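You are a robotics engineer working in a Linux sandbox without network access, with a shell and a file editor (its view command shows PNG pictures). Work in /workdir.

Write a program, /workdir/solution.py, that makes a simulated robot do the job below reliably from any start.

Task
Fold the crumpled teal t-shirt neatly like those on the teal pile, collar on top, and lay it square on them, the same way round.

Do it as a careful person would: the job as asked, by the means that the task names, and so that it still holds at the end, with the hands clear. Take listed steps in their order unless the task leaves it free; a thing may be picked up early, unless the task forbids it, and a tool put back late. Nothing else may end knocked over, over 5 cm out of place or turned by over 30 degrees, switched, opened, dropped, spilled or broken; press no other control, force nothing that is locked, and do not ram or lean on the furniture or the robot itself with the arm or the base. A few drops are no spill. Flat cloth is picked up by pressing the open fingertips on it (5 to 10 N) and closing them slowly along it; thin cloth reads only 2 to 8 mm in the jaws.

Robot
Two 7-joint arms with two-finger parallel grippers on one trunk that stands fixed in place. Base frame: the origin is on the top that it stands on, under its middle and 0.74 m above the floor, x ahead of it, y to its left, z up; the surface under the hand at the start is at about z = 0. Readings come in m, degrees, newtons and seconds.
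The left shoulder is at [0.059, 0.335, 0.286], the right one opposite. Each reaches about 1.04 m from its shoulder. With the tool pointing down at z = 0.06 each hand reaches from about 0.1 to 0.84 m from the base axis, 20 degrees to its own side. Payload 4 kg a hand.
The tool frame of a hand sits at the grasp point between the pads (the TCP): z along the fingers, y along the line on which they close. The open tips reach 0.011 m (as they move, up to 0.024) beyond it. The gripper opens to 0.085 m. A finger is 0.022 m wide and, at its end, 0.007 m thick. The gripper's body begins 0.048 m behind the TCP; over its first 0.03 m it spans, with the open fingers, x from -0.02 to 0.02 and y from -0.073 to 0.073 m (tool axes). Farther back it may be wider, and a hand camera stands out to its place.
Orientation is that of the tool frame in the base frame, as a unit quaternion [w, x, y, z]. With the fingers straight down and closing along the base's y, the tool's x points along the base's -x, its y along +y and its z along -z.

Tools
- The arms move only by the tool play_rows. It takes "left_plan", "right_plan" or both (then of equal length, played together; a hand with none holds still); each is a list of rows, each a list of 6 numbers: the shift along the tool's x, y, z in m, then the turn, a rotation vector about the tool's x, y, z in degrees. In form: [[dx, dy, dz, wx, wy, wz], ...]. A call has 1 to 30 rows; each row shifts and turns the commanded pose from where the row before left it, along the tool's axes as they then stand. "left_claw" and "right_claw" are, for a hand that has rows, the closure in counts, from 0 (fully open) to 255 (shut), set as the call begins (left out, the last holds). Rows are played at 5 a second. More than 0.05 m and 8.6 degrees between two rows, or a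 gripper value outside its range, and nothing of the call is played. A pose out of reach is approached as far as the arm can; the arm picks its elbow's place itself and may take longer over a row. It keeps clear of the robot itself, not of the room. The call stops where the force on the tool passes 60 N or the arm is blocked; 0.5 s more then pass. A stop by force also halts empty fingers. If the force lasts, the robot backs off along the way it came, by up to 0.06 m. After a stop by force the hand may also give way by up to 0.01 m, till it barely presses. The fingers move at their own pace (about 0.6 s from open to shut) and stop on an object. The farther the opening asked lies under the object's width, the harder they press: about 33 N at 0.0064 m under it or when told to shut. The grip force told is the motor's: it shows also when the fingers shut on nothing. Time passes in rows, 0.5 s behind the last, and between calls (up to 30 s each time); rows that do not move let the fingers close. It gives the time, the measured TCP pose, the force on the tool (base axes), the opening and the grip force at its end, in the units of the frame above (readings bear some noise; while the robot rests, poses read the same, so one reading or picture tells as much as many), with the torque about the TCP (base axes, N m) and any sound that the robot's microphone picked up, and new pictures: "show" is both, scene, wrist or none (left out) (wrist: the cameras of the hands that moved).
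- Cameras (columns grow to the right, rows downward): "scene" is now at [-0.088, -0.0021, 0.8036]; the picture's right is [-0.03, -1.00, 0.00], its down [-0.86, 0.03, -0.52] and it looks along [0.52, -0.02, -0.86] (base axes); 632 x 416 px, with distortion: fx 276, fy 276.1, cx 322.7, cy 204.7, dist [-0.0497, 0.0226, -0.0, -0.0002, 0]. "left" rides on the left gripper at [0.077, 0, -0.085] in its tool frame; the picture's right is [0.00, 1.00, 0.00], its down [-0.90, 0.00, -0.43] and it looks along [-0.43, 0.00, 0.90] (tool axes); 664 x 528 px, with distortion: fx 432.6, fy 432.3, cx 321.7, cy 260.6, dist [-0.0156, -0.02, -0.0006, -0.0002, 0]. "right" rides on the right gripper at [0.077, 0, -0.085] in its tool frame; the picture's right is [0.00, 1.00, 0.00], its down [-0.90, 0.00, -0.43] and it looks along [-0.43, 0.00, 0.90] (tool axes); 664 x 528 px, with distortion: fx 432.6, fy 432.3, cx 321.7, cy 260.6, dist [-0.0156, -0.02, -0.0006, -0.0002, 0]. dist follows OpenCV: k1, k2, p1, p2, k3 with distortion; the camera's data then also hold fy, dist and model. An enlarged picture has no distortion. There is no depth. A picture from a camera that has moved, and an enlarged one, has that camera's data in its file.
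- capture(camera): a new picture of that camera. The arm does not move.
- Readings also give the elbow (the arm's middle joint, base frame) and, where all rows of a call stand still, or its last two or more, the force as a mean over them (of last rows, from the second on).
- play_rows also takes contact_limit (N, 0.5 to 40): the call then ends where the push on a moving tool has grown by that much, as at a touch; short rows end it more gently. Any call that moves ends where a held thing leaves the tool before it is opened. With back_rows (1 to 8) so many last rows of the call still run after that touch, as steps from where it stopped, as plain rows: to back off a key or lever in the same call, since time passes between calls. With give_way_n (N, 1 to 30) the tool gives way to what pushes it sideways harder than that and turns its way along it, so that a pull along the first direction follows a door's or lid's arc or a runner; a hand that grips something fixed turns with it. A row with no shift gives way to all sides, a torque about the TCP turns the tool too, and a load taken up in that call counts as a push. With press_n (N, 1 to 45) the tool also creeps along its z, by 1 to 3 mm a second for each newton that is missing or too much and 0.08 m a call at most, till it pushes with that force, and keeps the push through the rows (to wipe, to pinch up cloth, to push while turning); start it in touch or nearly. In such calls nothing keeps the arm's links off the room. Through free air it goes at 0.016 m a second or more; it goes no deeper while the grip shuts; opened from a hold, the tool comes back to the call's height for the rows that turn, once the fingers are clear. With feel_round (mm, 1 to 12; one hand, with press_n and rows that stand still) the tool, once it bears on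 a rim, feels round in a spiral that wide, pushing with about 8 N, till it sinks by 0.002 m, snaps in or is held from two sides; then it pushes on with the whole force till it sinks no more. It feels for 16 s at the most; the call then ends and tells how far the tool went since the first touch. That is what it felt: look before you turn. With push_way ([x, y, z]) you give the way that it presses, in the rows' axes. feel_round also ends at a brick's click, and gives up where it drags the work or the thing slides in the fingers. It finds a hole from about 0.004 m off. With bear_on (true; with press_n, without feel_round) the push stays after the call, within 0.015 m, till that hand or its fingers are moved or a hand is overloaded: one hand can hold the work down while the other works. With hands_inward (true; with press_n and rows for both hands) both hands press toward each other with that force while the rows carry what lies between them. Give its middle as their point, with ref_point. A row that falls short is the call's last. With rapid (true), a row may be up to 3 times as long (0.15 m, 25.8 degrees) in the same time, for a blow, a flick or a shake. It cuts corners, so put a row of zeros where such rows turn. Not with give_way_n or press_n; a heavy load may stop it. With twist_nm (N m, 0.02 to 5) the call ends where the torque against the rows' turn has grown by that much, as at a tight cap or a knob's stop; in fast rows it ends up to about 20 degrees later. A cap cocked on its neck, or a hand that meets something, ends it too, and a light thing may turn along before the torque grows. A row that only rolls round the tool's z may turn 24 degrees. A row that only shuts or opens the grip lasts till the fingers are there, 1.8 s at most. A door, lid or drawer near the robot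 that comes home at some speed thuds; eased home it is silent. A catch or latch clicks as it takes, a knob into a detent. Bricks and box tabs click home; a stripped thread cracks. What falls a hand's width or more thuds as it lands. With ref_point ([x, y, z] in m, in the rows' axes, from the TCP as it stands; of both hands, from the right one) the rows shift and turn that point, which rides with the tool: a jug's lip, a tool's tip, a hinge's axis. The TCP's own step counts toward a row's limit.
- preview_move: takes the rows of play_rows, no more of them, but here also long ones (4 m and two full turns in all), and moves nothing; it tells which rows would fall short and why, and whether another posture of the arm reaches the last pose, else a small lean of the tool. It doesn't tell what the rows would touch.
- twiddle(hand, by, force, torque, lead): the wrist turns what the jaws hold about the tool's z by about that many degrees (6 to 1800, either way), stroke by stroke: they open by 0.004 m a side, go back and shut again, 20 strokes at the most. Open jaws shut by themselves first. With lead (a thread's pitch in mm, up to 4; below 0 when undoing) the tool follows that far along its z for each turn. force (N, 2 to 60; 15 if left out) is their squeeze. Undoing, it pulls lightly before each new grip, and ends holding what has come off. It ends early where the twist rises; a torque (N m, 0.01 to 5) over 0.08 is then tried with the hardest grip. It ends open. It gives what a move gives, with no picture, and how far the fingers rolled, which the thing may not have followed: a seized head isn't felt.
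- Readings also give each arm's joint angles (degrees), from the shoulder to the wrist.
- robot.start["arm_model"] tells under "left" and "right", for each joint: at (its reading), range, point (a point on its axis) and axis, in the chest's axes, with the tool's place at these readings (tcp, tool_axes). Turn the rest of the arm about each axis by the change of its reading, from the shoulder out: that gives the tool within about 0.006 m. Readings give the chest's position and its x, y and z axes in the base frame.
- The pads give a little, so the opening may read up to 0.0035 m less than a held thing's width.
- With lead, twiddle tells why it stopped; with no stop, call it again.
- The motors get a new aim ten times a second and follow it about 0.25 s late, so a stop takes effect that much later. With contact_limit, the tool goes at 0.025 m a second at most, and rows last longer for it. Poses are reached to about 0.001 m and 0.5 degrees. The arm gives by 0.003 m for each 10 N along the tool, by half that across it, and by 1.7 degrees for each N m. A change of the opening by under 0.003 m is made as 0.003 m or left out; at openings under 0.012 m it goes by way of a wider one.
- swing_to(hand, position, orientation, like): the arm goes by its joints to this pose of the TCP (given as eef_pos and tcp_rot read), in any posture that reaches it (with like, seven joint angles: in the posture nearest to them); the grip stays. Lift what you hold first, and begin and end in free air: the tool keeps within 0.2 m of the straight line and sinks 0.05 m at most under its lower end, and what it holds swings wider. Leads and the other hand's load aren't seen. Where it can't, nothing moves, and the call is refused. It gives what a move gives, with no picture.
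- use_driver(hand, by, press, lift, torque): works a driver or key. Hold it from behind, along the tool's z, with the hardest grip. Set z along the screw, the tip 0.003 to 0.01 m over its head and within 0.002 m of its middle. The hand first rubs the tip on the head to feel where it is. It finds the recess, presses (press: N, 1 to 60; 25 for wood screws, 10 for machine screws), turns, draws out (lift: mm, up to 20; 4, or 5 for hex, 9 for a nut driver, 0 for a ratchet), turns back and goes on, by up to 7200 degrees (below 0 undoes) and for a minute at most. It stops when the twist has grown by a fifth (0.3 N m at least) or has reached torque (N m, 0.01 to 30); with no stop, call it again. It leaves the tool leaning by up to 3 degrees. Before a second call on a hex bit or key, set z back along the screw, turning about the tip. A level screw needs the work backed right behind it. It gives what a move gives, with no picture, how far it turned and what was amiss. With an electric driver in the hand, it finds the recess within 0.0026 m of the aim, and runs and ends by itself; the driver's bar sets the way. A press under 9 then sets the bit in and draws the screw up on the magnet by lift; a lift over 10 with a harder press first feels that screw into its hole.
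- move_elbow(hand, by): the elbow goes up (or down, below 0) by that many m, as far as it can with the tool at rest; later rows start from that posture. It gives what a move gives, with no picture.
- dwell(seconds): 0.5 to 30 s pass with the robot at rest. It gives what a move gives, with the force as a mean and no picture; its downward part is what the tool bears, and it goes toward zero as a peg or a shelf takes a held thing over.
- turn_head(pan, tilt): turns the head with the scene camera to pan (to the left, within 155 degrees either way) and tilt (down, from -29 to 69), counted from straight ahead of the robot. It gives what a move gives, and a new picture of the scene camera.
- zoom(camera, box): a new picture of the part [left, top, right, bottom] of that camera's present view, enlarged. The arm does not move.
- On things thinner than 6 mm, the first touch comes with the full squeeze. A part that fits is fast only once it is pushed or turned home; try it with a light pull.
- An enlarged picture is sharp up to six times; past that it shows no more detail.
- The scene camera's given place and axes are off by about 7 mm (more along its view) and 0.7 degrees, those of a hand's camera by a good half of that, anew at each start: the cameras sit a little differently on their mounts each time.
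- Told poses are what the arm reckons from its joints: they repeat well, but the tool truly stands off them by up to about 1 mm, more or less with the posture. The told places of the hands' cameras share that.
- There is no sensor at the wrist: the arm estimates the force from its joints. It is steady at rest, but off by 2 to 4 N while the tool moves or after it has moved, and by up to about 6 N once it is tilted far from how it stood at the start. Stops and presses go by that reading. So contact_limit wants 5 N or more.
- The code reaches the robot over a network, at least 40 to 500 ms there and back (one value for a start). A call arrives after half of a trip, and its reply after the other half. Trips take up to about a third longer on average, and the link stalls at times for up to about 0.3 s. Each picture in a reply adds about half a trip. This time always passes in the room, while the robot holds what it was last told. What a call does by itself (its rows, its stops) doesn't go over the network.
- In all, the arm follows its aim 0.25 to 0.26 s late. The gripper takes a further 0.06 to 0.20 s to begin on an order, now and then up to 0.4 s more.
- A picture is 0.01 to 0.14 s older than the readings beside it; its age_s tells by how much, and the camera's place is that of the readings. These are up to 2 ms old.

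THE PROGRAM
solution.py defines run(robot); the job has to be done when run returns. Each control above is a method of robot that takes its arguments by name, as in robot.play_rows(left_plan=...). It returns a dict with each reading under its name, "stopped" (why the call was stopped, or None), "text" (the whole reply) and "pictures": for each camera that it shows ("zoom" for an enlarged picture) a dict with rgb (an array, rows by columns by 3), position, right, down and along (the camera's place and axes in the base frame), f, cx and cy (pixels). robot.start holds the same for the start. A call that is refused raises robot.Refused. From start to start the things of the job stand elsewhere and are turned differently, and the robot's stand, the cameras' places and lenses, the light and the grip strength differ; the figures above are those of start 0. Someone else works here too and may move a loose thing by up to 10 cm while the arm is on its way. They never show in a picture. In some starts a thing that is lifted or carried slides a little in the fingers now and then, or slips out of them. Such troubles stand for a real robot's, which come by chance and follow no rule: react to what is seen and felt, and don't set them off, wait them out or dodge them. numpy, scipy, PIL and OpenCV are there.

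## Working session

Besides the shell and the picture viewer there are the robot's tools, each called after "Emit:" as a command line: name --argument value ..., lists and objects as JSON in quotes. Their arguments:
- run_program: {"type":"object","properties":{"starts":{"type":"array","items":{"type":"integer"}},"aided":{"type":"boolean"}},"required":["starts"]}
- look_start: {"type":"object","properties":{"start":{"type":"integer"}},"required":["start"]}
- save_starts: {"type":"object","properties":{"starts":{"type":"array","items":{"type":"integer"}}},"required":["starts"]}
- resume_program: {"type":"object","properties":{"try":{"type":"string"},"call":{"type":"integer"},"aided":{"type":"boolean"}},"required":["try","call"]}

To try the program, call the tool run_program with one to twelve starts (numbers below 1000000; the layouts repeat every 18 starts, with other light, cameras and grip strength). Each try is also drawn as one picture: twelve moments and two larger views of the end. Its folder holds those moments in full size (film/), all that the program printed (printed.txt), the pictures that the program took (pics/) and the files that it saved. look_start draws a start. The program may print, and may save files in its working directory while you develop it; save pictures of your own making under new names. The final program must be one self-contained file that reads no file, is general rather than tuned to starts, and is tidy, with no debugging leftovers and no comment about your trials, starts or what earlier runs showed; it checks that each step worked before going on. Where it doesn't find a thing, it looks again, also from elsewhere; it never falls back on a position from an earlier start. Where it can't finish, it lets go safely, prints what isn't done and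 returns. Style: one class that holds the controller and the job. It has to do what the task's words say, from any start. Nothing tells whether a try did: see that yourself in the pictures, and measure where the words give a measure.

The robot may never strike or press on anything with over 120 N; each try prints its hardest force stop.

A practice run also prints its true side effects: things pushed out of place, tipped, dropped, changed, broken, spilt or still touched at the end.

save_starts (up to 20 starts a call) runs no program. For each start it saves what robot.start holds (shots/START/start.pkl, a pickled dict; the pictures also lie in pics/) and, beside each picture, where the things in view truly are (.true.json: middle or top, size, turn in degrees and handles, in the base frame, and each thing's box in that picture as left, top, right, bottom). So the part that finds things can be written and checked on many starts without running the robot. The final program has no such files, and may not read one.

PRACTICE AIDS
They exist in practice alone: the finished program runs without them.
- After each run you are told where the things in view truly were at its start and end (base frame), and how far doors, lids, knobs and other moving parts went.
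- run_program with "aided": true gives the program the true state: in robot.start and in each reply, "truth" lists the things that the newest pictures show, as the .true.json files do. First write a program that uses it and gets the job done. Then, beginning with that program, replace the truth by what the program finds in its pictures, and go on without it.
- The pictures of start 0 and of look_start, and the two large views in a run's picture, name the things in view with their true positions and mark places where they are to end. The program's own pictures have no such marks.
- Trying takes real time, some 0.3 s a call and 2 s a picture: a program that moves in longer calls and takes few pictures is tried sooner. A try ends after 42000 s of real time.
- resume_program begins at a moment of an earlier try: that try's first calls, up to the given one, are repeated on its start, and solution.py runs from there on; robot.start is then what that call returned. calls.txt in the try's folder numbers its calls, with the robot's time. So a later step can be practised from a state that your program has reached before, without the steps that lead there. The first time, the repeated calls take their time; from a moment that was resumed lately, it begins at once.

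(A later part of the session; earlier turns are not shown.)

View /workdir/pics/m.png

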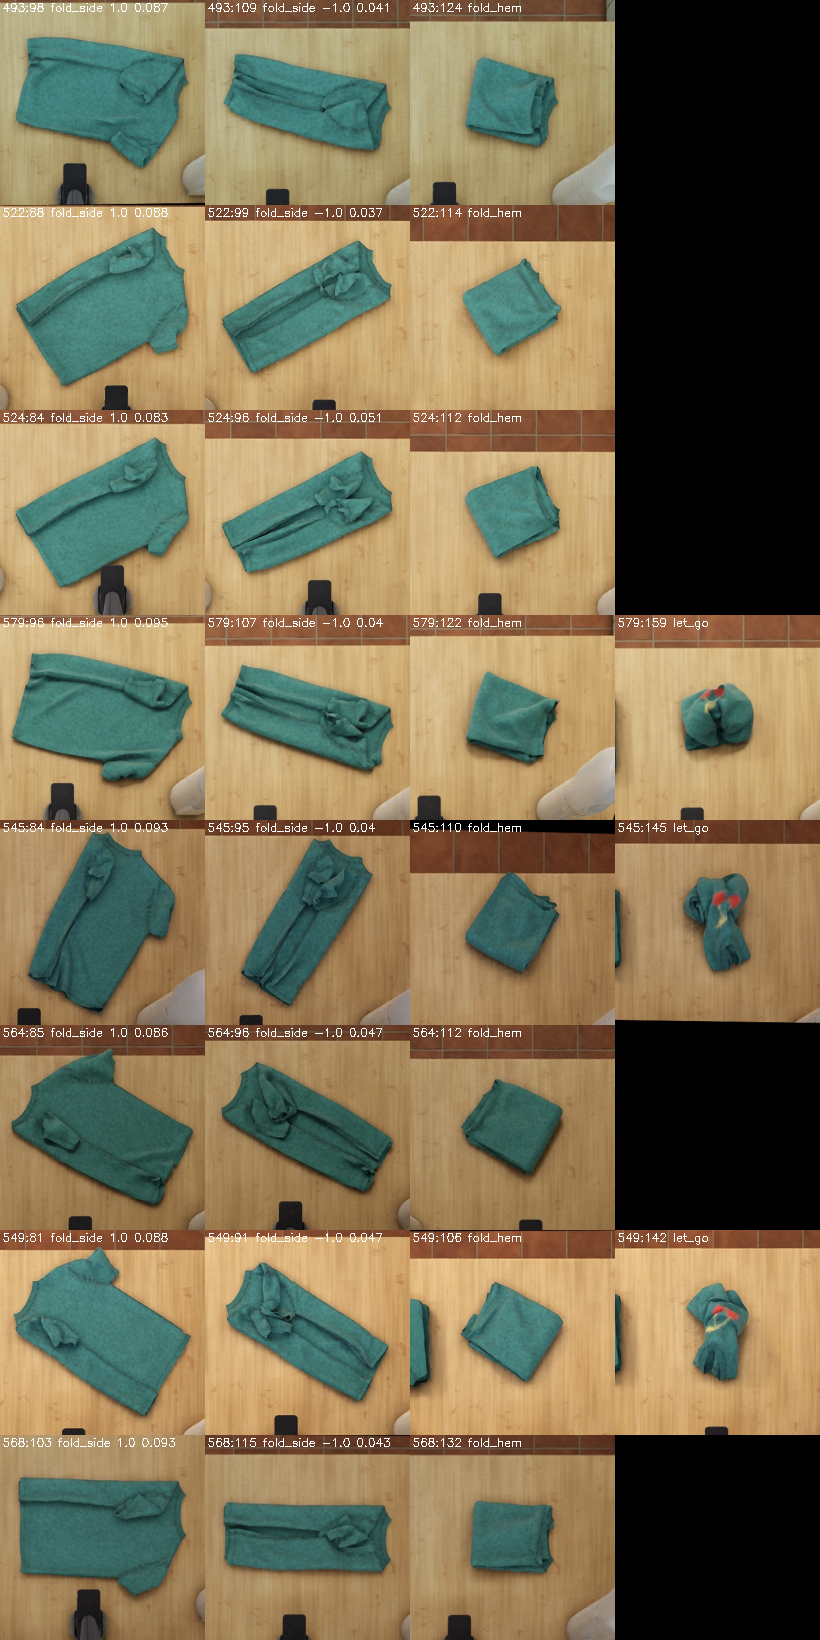

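```bash
cd /workdir/dev; for s in 493 524 522 579 545 564 549 568 490 575; do echo "## $s"; awk '/== put_on_pile/{on=1} /== check_pile/{on=0} on' ../runs/011_start$s/log.txt | grep '^[0-9]* t=' | grep 'l: .*r: ' | tail -n +1 | sed -e 's/ e\[[^]]*\] j\[[^]]*\]//g' -e 's/w=[0-9]* //' | awk '/o=0.0[01]/{on=1} on' | head -6 | cut -c1-220; done
```

```text
## 493
138 t=359.2 n=1  l: [ 0.391 -0.094  0.008] [-14.  -3.   0.] F[-0. -1.  9.] o=0.0076 r: [ 0.262 -0.062  0.01 ] [-14.  22.  -6.] F[ 2. -4. 18.] o=0.0028
139 t=362.8 n=11  l: [ 0.354 -0.24   0.301] [-14.  -7. -11.] F[-0.  0. -2.] o=0.0064 r: [ 0.225 -0.207  0.3  ] [-14.  17. -25.] F[ 3. -2. -3.] o=0.002
140 t=368.3 n=24  l: [0.136 0.454 0.3  ] [ 92. -21. -13.] F[ 0. -0.  0.] o=0.0064 r: [0.142 0.323 0.3  ] [ 92. -50.  22.] F[ 2.  4. -4.] o=0.002
141 t=373.1 n=19  l: [0.374 0.461 0.06 ] [ 92. -17.  -5.] F[-0.  0. -0.] o=0.0064 r: [0.381 0.33  0.062] [ 92. -15.  20.] F[ 0.  3. -2.] o=0.002
142 t=374.2 n=1  l: [0.374 0.461 0.06 ] [ 92. -17.  -5.] F[ 1. -0. -0.] o=0.0244 r: [0.381 0.33  0.062] [ 92. -15.  20.] F[ 1.  3. -2.] o=0.0241
143 t=376.1 n=6  l: [0.405 0.462 0.148] [92. -8. -4.] F[0. 1. 0.] o=0.0244 r: [0.411 0.331 0.151] [92. -8. 20.] F[ 2.  2. -3.] o=0.0241
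## 524
124 t=303.1 n=1  l: [0.329 0.046 0.009] [24. -6. -3.] F[-1.  0. 15.] o=0.0056 r: [ 0.209 -0.001  0.01 ] [24. 18.  8.] F[ 1. -3. 15.] o=0.002
125 t=306.2 n=12  l: [ 0.39  -0.091  0.289] [ 24. -16.  -4.] F[1. 1. 1.] o=0.0056 r: [ 0.27  -0.145  0.288] [ 24.  13. -11.] F[ 0. -1. -1.] o=0.002
126 t=311.8 n=24  l: [0.097 0.606 0.287] [91. -5. -0.] F[ 3. -1.  3.] o=0.0052 r: [0.1   0.473 0.29 ] [ 91. -38.  37.] F[ 1.  1. -0.] o=0.002
127 t=316.1 n=18  l: [0.322 0.61  0.059] [ 91. -17.  -0.] F[-0. -0.  4.] o=0.0052 r: [0.326 0.479 0.067] [ 91. -14.  38.] F[ 1.  0. -0.] o=0.002
128 t=317.3 n=1  l: [0.323 0.61  0.059] [ 91. -17.  -0.] F[ 1. -0.  3.] o=0.0239 r: [0.326 0.479 0.067] [ 91. -14.  38.] F[ 1.  1. -1.] o=0.0239
129 t=319.1 n=6  l: [0.352 0.61  0.148] [91. -8. -0.] F[1. 1. 1.] o=0.0239 r: [0.356 0.478 0.156] [92. -8. 42.] F[1. 0. 1.] o=0.0239
## 522
126 t=314.5 n=1  l: [0.398 0.064 0.007] [31. -7. -5.] F[ 2.  0. 14.] o=0.0068 r: [ 0.286 -0.001  0.009] [31. 14.  9.] F[ 2. -0. 11.] o=0.004
127 t=318.1 n=11  l: [ 0.474 -0.067  0.288] [31. -9. -9.] F[-0.  1. -0.] o=0.0064 r: [ 0.363 -0.136  0.288] [31.  8. 13.] F[ 1. -1.  0.] o=0.0036
128 t=322.9 n=17  l: [0.197 0.504 0.289] [ 91. -12.  -4.] F[1. 1. 0.] o=0.006 r: [0.204 0.371 0.289] [ 91. -14.  25.] F[ 0.  2. -1.] o=0.0027
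129 t=327.0 n=17  l: [0.423 0.511 0.06 ] [ 92. -17.  -0.] F[-0.  0. -0.] o=0.0056 r: [0.432 0.378 0.065] [ 92. -11.  29.] F[0. 2. 0.] o=0.0027
130 t=329.0 n=1  l: [0.424 0.511 0.06 ] [ 92. -17.  -0.] F[ 1.  1. -0.] o=0.0236 r: [0.43  0.378 0.064] [ 92. -11.  29.] F[0. 2. 0.] o=0.024
131 t=330.9 n=6  l: [0.453 0.512 0.149] [92. -8. -0.] F[ 0.  0. -1.] o=0.0236 r: [0.46  0.378 0.155] [92. -8. 35.] F[ 1.  1. -1.] o=0.024
## 579
133 t=352.2 n=1  l: [ 0.387 -0.144  0.008] [-19.  -8.   2.] F[-3. -3. 10.] o=0.0064 r: [ 0.26  -0.102  0.009] [-18.  16.  -6.] F[-1. -3. 21.] o=0.0038
134 t=355.2 n=12  l: [ 0.337 -0.287  0.288] [-18. -16. -19.] F[-1.  1. -2.] o=0.0058 r: [ 0.211 -0.246  0.29 ] [-19.   7. -30.] F[ 0.  1. -1.] o=0.0035
135 t=360.3 n=22  l: [0.145 0.355 0.291] [ 91. -33. -12.] F[-1. -1. -1.] o=0.0051 r: [0.147 0.222 0.288] [ 91. -15.  12.] F[ 0. -0.  1.] o=0.0032
136 t=364.8 n=18  l: [0.373 0.361 0.06 ] [ 91. -17.  -4.] F[-1. -1.  1.] o=0.0051 r: [0.375 0.226 0.059] [ 91. -17.  20.] F[ 1. -1.  1.] o=0.0032
137 t=366.0 n=1  l: [0.373 0.361 0.06 ] [ 91. -17.  -4.] F[0. 0. 0.] o=0.024 r: [0.375 0.226 0.059] [ 91. -17.  20.] F[ 1. -1.  0.] o=0.0243
138 t=367.9 n=6  l: [0.403 0.361 0.149] [91. -8. -4.] F[-2.  0. -0.] o=0.024 r: [0.405 0.227 0.149] [91. -8. 21.] F[-0. -1.  0.] o=0.0243
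## 545
122 t=334.0 n=1  l: [ 0.384 -0.096  0.007] [59.  0. -1.] F[-2. -0.  9.] o=0.008 r: [ 0.316 -0.204  0.007] [-121.    1.    2.] F[ 2. -2. 14.] o=0.006
123 t=337.7 n=10  l: [ 0.512 -0.172  0.29 ] [59. 11. -6.] F[-0.  1.  1.] o=0.0075 r: [ 0.444 -0.285  0.289] [-121.    1.    1.] F[-1.  2.  2.] o=0.006
124 t=341.8 n=16  l: [0.194 0.302 0.288] [ 92. -24.   7.] F[ 0. -1.  1.] o=0.0075 r: [0.201 0.174 0.29 ] [-80.  -4.   6.] F[-1. -1. -0.] o=0.0055
125 t=346.0 n=17  l: [0.419 0.308 0.062] [ 91. -17.  -1.] F[-2. -0.  2.] o=0.0075 r: [0.426 0.178 0.066] [-89. -17.   3.] F[-2.  1.  1.] o=0.0055
126 t=347.4 n=1  l: [0.419 0.308 0.063] [ 91. -17.  -0.] F[-1.  0.  2.] o=0.0245 r: [0.426 0.178 0.065] [-89. -17.   3.] F[-2.  1.  1.] o=0.024
127 t=349.3 n=6  l: [0.449 0.309 0.152] [92. -8. -0.] F[-0.  1.  0.] o=0.0245 r: [0.455 0.178 0.153] [-89.  -8.   3.] F[0. 1. 1.] o=0.024
## 564
124 t=309.0 n=1  l: [ 0.237 -0.008  0.008] [-28.   8.  -4.] F[ 0.  3. 19.] o=0.0057 r: [ 0.356 -0.071  0.01 ] [-28. -16.   9.] F[ 1.  2. 13.] o=0.0053
125 t=312.3 n=12  l: [0.31  0.127 0.296] [-28.  -1.   0.] F[-1. -2. -0.] o=0.0049 r: [0.428 0.064 0.296] [-28. -26.  17.] F[-2.  2.  1.] o=0.0046
126 t=316.4 n=15  l: [0.143 0.604 0.298] [-89. -13.   6.] F[ 1. -2.  2.] o=0.0046 r: [0.149 0.471 0.295] [-89. -30.  41.] F[ 2. -0. -0.] o=0.0042
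127 t=320.5 n=17  l: [0.374 0.609 0.058] [-89. -16.  -0.] F[-2. -0.  4.] o=0.0046 r: [0.38  0.476 0.062] [-89.  -6.  37.] F[-0.  2.  2.] o=0.0042
128 t=321.9 n=1  l: [0.375 0.609 0.057] [-89. -16.  -0.] F[-1. -1.  2.] o=0.0224 r: [0.381 0.475 0.06 ] [-89.  -6.  37.] F[ 2. -1. -0.] o=0.022
129 t=324.5 n=9  l: [0.421 0.61  0.15 ] [-89.  -9.   0.] F[ 0. -1. -0.] o=0.0224 r: [0.425 0.477 0.155] [-89.  -8.  49.] F[ 2.  0. -2.] o=0.022
## 549
118 t=295.2 n=1  l: [ 0.27  -0.009  0.009] [-33.   8.  -5.] F[ 2.  1. 14.] o=0.0081 r: [ 0.382 -0.079  0.01 ] [-33. -13.   9.] F[ 0.  2. 13.] o=0.0067
119 t=298.6 n=10  l: [0.35  0.118 0.283] [-33.  10.  -6.] F[ 0. -1.  2.] o=0.0076 r: [0.462 0.046 0.282] [-33. -14.   9.] F[-1.  0. -1.] o=0.0059
120 t=303.2 n=15  l: [0.197 0.405 0.284] [-88. -24.  -1.] F[ 0. -1.  3.] o=0.0073 r: [0.201 0.274 0.283] [-89. -18.  30.] F[-0.  1. -2.] o=0.0049
121 t=307.4 n=17  l: [0.42  0.411 0.059] [-89. -17. -12.] F[-2. -1.  2.] o=0.0073 r: [0.423 0.278 0.059] [-89. -13.  14.] F[-2.  1.  2.] o=0.0049
122 t=308.5 n=1  l: [0.421 0.411 0.059] [-88. -17. -12.] F[-1. -1.  2.] o=0.0243 r: [0.424 0.278 0.057] [-89. -13.  14.] F[-1.  1.  1.] o=0.024
123 t=310.3 n=6  l: [0.45  0.411 0.149] [-89.  -8. -12.] F[ 1. -2.  1.] o=0.0243 r: [0.455 0.279 0.147] [-89.  -4.  15.] F[-1.  0. -2.] o=0.024
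## 568
145 t=397.3 n=1  l: [ 0.372 -0.042  0.008] [-2. -3. -0.] F[-2. -2. 13.] o=0.0048 r: [ 0.236 -0.041  0.008] [-2. 22. -1.] F[-1. -4. 14.] o=0.0056
146 t=401.7 n=12  l: [ 0.365 -0.195  0.287] [-2. -1. -3.] F[-0.  0.  0.] o=0.0043 r: [ 0.23  -0.192  0.287] [ -2.  18. -25.] F[-1. -0. -2.] o=0.0052
147 t=406.9 n=22  l: [0.143 0.455 0.289] [ 91. -24.  -7.] F[-1. -3.  1.] o=0.0043 r: [0.149 0.321 0.286] [ 91. -45.  19.] F[-0. -2.  1.] o=0.0041
148 t=411.5 n=19  l: [0.372 0.462 0.054] [ 92. -14.  -4.] F[-2. -4.  4.] o=0.0043 r: [0.376 0.327 0.055] [ 91. -15.  20.] F[-3. -2.  6.] o=0.0041
149 t=413.8 n=1  l: [0.372 0.462 0.053] [ 92. -14.  -4.] F[-1. -3.  1.] o=0.0224 r: [0.375 0.327 0.055] [ 91. -15.  20.] F[ 1. -1. -0.] o=0.022
150 t=416.2 n=8  l: [0.417 0.463 0.147] [92. -8. -1.] F[ 0. -2.  1.] o=0.0224 r: [0.422 0.327 0.145] [91. -8. 23.] F[ 0. -0. -1.] o=0.022
## 490
122 t=295.6 n=1  l: [ 0.259 -0.023  0.009] [18. 22.  6.] F[ 0.  0. 10.] o=0.0067 r: [0.385 0.019 0.007] [18. -1. -1.] F[-1. -2. 16.] o=0.008
123 t=299.1 n=11  l: [ 0.305 -0.165  0.288] [18. 20.  3.] F[ 1.  2. -0.] o=0.0067 r: [ 0.43  -0.124  0.285] [18. -6.  7.] F[-0.  1.  0.] o=0.0076
124 t=304.3 n=22  l: [ 0.299 -0.574  0.287] [-88.  -2. -57.] F[1. 0. 0.] o=0.0061 r: [ 0.305 -0.704  0.289] [-88.  -0.  -0.] F[0. 2. 2.] o=0.0071
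125 t=309.5 n=17  l: [ 0.075 -0.579  0.067] [-89. -27. -46.] F[ 2. -1.  1.] o=0.0061 r: [ 0.08  -0.712  0.065] [-88.  17. -20.] F[-2.  2. -1.] o=0.0071
126 t=310.5 n=1  l: [ 0.074 -0.579  0.067] [-89. -27. -46.] F[ 1. -1.  1.] o=0.0239 r: [ 0.08  -0.712  0.065] [-88.  17. -21.] F[-2.  0. -1.] o=0.0239
127 t=312.6 n=6  l: [ 0.044 -0.579  0.158] [-88. -38. -50.] F[ 1. -1. -0.] o=0.0239 r: [ 0.05  -0.712  0.155] [-88.   8. -24.] F[-3.  1. -2.] o=0.0239
## 575
143 t=409.1 n=1  l: [ 0.275 -0.031  0.01 ] [-4. 22. -2.] F[-0. -2. 11.] o=0.0 r: [ 0.408 -0.04   0.007] [-4. -2.  0.] F[ 0. -2. 14.] o=0.0072
144 t=412.0 n=1  l: [ 0.275 -0.03   0.012] [-4. 22. -2.] F[ 1. -0. -0.] o=0.0504 r: [ 0.408 -0.04   0.009] [-4. -2.  0.] F[0. 0. 2.] o=0.05
145 t=414.3 n=3  l: [ 0.276 -0.029  0.118] [-5. 22. -1.] F[-0.  0. -0.] o=0.0504 r: [ 0.406 -0.041  0.119] [-4. -2.  0.] F[ 2. -1.  1.] o=0.05
146 t=418.4 n=14  l: [0.37  0.351 0.329] [-4. -0. -0.] F[ 0. -0. -1.] o=0.0504 r: [ 0.37 -0.35  0.33] [-4. -0. -0.] F[ 1.  0. -0.] o=0.05
155 t=442.4 n=14  l: [ 0.275 -0.04   0.072] [-3. 22. -1.] F[ 1.  1. -0.] o=0.0356 r: [ 0.409 -0.046  0.072] [-3. -2.  0.] F[ 0. -1.  1.] o=0.0353
157 t=445.0 n=3  l: [ 0.275 -0.041  0.01 ] [-3. 22. -1.] F[0. 1. 8.] o=0.036 r: [ 0.409 -0.045  0.006] [-3. -2. -0.] F[-1. -2.  9.] o=0.036
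```

```bash
cd /workdir/dev; for s in 432 435 439 442 451 456 458 462 482 484; do echo "## $s"; awk '/== put_on_pile/{on=1} /== check_pile/{on=0} on' ../runs/010_start$s/log.txt | grep '^[0-9]* t=' | grep 'l: .*r: ' | tail -n +1 | sed -e 's/ e\[[^]]*\] j\[[^]]*\]//g' -e 's/w=[0-9]* //' | awk '/o=0.0[01]/{on=1} on' | head -4 | cut -c1-220; done; diff <(sed -n '/def pile_choices/,/def check_pile/p' src_010/p4_class.py) <(sed -n '/def pile_choices/,/def check_pile/p' src_011/p4_class.py); grep -n 'V = \|V=' src_010/p4_class.py
```

```text
## 432
119 t=306.1 n=1  l: [0.385 0.082 0.008] [ 28. -10.  -6.] F[-1.  0. 14.] o=0.0072 r: [0.265 0.022 0.009] [28. 12.  6.] F[-0.  0. 11.] o=0.0044
120 t=309.7 n=10  l: [ 0.455 -0.051  0.284] [ 28. -11.  -6.] F[-2.  4.  1.] o=0.0068 r: [ 0.337 -0.114  0.285] [28. 15.  0.] F[-1.  0. -2.] o=0.004
121 t=314.7 n=17  l: [0.194 0.505 0.285] [ 92. -12.  -4.] F[-2.  2. -1.] o=0.0065 r: [0.2   0.371 0.287] [ 92. -14.  26.] F[-2.  1.  1.] o=0.0036
122 t=319.0 n=18  l: [0.42  0.514 0.053] [ 92. -15.  -0.] F[-3.  4.  6.] o=0.0068 r: [0.426 0.379 0.057] [92. -8. 26.] F[-3.  2.  3.] o=0.0036
## 435
137 t=348.3 n=1  l: [ 0.414 -0.123  0.008] [-11.  -8.   2.] F[-2.  2.  5.] o=0.0066 r: [ 0.284 -0.098  0.009] [-11.  17.  -3.] F[ 2. -5. 16.] o=0.0059
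138 t=351.9 n=11  l: [ 0.383 -0.271  0.293] [-11. -24. -31.] F[-0. -0.  2.] o=0.0059 r: [ 0.255 -0.246  0.291] [-23.  -3. -19.] F[ 2. -1.  1.] o=0.0053
139 t=357.6 n=21  l: [0.147 0.354 0.292] [ 91. -32.  -7.] F[-2. -0.  3.] o=0.0056 r: [0.151 0.222 0.292] [ 91. -12.  14.] F[ 1. -0. -0.] o=0.0049
140 t=361.9 n=18  l: [0.373 0.359 0.058] [ 92. -14.  -5.] F[-2. -1.  4.] o=0.0056 r: [0.378 0.229 0.061] [ 91. -15.  21.] F[1. 2. 2.] o=0.0049
## 439
131 t=354.1 n=1  l: [ 0.242 -0.013  0.008] [-32.   6.  -4.] F[ 1.  2. 10.] o=0.0069 r: [ 0.353 -0.079  0.009] [-32. -16.  11.] F[0. 2. 5.] o=0.0055
132 t=357.9 n=10  l: [0.321 0.117 0.291] [-32.   7.  -1.] F[ 0. -0.  1.] o=0.0064 r: [0.432 0.048 0.292] [-32. -18.   8.] F[-2.  3. -3.] o=0.0053
133 t=362.7 n=15  l: [0.145 0.452 0.29 ] [-88. -12. -21.] F[-0.  0.  0.] o=0.0064 r: [0.148 0.32  0.294] [-88. -36.  29.] F[ 0.  4. -3.] o=0.0048
134 t=367.4 n=19  l: [0.369 0.458 0.057] [-89. -16.  -6.] F[-2.  1.  1.] o=0.0064 r: [0.373 0.328 0.062] [-88. -15.  20.] F[-2.  2. -2.] o=0.0048
## 442
134 t=344.6 n=1  l: [ 0.24  -0.02   0.008] [-30.   6.  -4.] F[ 1. -0.  7.] o=0.0059 r: [ 0.357 -0.082  0.009] [-29. -17.  10.] F[-1.  0. 13.] o=0.0066
135 t=348.1 n=10  l: [0.315 0.115 0.292] [-29.   7.  -1.] F[ 1.  0. -1.] o=0.0059 r: [0.429 0.049 0.293] [-29. -18.   7.] F[-1. -2. -0.] o=0.0063
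136 t=352.7 n=15  l: [0.145 0.455 0.292] [-89. -11. -21.] F[ 0. -0. -0.] o=0.0056 r: [0.145 0.321 0.294] [-88. -36.  28.] F[ 0.  1. -1.] o=0.0056
137 t=357.0 n=18  l: [0.373 0.459 0.056] [-89. -15.  -6.] F[-1. -0.  4.] o=0.0056 r: [0.372 0.329 0.061] [-88. -15.  20.] F[-1.  0.  1.] o=0.0056
## 451
121 t=284.4 n=1  l: [ 0.277 -0.019  0.008] [-26.   9.  -4.] F[ 0. -1. 10.] o=0.0058 r: [ 0.396 -0.076  0.008] [-27. -15.   7.] F[0. 1. 7.] o=0.0061
122 t=287.9 n=10  l: [0.344 0.119 0.29 ] [-27.  12.  -3.] F[ 2.  0. -2.] o=0.0058 r: [0.463 0.059 0.289] [-27. -15.   8.] F[0. 1. 0.] o=0.005
123 t=292.1 n=16  l: [0.195 0.406 0.289] [-89. -23.  -1.] F[ 3. -0.  0.] o=0.005 r: [0.2   0.273 0.289] [-89. -18.  30.] F[ 1.  2. -1.] o=0.0047
124 t=296.1 n=17  l: [0.422 0.41  0.057] [-89. -15. -12.] F[-1. -1.  1.] o=0.005 r: [0.425 0.278 0.057] [-89. -13.  15.] F[-1.  1.  2.] o=0.0047
## 456
119 t=268.9 n=1  l: [0.37  0.062 0.007] [25. -6. -3.] F[-2. -2. 10.] o=0.006 r: [0.249 0.008 0.009] [26. 17.  8.] F[-2. -3. 14.] o=0.0072
120 t=271.9 n=11  l: [ 0.434 -0.072  0.285] [25. -1.  3.] F[-1.  0. -1.] o=0.0056 r: [ 0.313 -0.129  0.286] [ 25.  26. -11.] F[-1.  0.  1.] o=0.0068
121 t=276.7 n=21  l: [0.145 0.603 0.286] [91. -0.  0.] F[-0. -1. -2.] o=0.0052 r: [0.15  0.472 0.286] [ 91. -20.  37.] F[-1.  0.  0.] o=0.0064
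122 t=281.0 n=18  l: [0.371 0.609 0.054] [ 91. -15.  -0.] F[-3.  1.  5.] o=0.0056 r: [0.376 0.477 0.059] [91. -5. 38.] F[-1.  1.  3.] o=0.0064
## 458
122 t=294.1 n=1  l: [ 0.367 -0.104  0.011] [ 57. -14. -23.] F[ 0.  0. 10.] o=0.0084 r: [ 0.293 -0.213  0.007] [57. -1. -1.] F[ 0. -0. 19.] o=0.0064
123 t=297.2 n=11  l: [ 0.493 -0.186  0.284] [57. 10. -6.] F[-1. -0.  0.] o=0.008 r: [ 0.419 -0.298  0.285] [57. 12. 19.] F[-1.  1. -0.] o=0.0056
124 t=302.7 n=23  l: [0.145 0.456 0.287] [ 92.  -1. -24.] F[-1. -1.  0.] o=0.0071 r: [0.149 0.323 0.287] [ 91. -41.  19.] F[-0.  0.  2.] o=0.0052
125 t=307.1 n=19  l: [0.369 0.463 0.054] [ 92. -14.  -5.] F[-3. -1.  6.] o=0.008 r: [0.372 0.329 0.058] [ 91. -15.  20.] F[-2.  0.  5.] o=0.0052
## 462
107 t=260.9 n=1  l: [ 0.239 -0.006  0.008] [-27.  11.  -5.] F[ 2.  1. 14.] o=0.008 r: [ 0.362 -0.063  0.008] [-27. -11.   6.] F[ 1.  2. 11.] o=0.0065
108 t=263.6 n=10  l: [0.307 0.131 0.286] [-27.  17.   7.] F[ 1.  1. -2.] o=0.0072 r: [0.427 0.071 0.285] [-27. -12.   6.] F[-1.  2. -1.] o=0.0065
109 t=268.4 n=20  l: [0.147 0.508 0.285] [-88.  -9. -12.] F[ 1. -0.  0.] o=0.0068 r: [0.151 0.374 0.285] [-88. -39.  29.] F[ 0.  1. -2.] o=0.0061
110 t=272.8 n=19  l: [0.37  0.514 0.055] [-89. -14.  -3.] F[ 0. -1.  5.] o=0.0072 r: [0.375 0.38  0.058] [-88. -13.  26.] F[-1. -0.  2.] o=0.0061
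## 482
135 t=316.0 n=1  l: [ 0.413 -0.102  0.008] [-16.  -3.   0.] F[-1.  1.  8.] o=0.0064 r: [ 0.283 -0.066  0.01 ] [-16.  22.  -7.] F[ 1. -2. 19.] o=0.0055
136 t=319.5 n=11  l: [ 0.368 -0.246  0.298] [-19.  -4. -11.] F[-1.  0. -1.] o=0.006 r: [ 0.239 -0.208  0.297] [-16.  16. -26.] F[ 1.  2. -1.] o=0.0053
137 t=325.1 n=25  l: [0.141 0.455 0.297] [ 91. -24. -10.] F[ 0. -2. -1.] o=0.0055 r: [0.144 0.323 0.295] [ 91. -48.  22.] F[ 2.  2. -1.] o=0.0044
138 t=329.4 n=19  l: [0.376 0.461 0.055] [ 92. -17.  -7.] F[-1.  0.  3.] o=0.0055 r: [0.38  0.33  0.056] [ 92. -11.  18.] F[-4.  1.  4.] o=0.0039
## 484
117 t=299.6 n=1  l: [ 0.246 -0.013  0.008] [-30.   6.  -4.] F[ 1.  2. 12.] o=0.0058 r: [ 0.361 -0.077  0.01 ] [-30. -16.  10.] F[ 1.  2. 12.] o=0.0061
118 t=303.0 n=10  l: [0.32  0.119 0.29 ] [-30.   8.  -1.] F[ 1.  1. -1.] o=0.0058 r: [0.435 0.052 0.29 ] [-30. -18.   7.] F[0. 1. 1.] o=0.0058
119 t=306.9 n=15  l: [0.145 0.452 0.288] [-88. -11. -21.] F[ 2.  1. -0.] o=0.0051 r: [0.149 0.322 0.29 ] [-89. -36.  28.] F[1. 2. 0.] o=0.0051
120 t=311.2 n=18  l: [0.372 0.458 0.054] [-88. -15.  -6.] F[-1.  2.  4.] o=0.0058 r: [0.376 0.327 0.058] [-89. -15.  20.] F[-2.  0.  4.] o=0.0051
3a4
>         low, _, onward, rise = self.V['put']
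14c15,16
<                     (end, pile.top + 0.014, 1)]
---
>                     (end, pile.top + low, 1), (end - onward, pile.top + low + rise, 1),
>                     (end - onward - 0.005, pile.top + 0.11, 0.4)]
17,18c19,20
<                 out = side * SIDE[hand] * (self.width / 2 - 0.02)
<                 track = withdrawn([[along, -out, z, 0, share * lean, 0] for along, z, share in down])
---
>                 out = side * SIDE[hand] * (self.width / 2 - 0.018)
>                 track = [[along, -out, z, 0, share * lean, 0] for along, z, share in down]
38c40
<         self.collar_angle = None
---
>         self.collar_angle, self.on_pile = None, True
41,42c43,55
<         self.on_pile = True
<         self.set_down({hand: track[8:] for hand, track in plan.tracks.items()}, 0.045, 0.025)
---
>         self.set_down({hand: track[8:] for hand, track in plan.tracks.items()}, self.V['put'][1], 0.025)
> 
>     def lies_square(self, top):
>         """Whether the shape of what lies on the pile keeps to the pile's edges and shows the print in its place."""
>         pile = self.pile
>         edge, size = spot(top.edge - pile.origin, 0, -pile.angle), np.array([pile.length, pile.width])
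>         frame = SimpleNamespace(edge=edge, length=edge[:, 0].max())
>         beyond = (abs(edge - [pile.length / 2, 0]) - size / 2).max()
>         sticking_out = max(flank(frame, side)[1].max() - np.median(flank(frame, side)[1]) for side in (1, -1))
>         if beyond > 0.022 or (np.ptp(edge, axis=0) - size).max() > 0.028 or sticking_out > 0.015:
>             return False
>         along, across = spot(top.marks.mean(0) - pile.mark, 0, -pile.angle) if top.printed > 0.0005 else (1, 1)
>         return -0.015 < along < 0.04 and abs(across) < 0.028
5:    V = dict(hem=(0.032, 0.014), side=(0.036, 0.013), up=(0.04, 0.014), carry=(0.045, 0.008, 20), uncurl=False, wipe=True)
```

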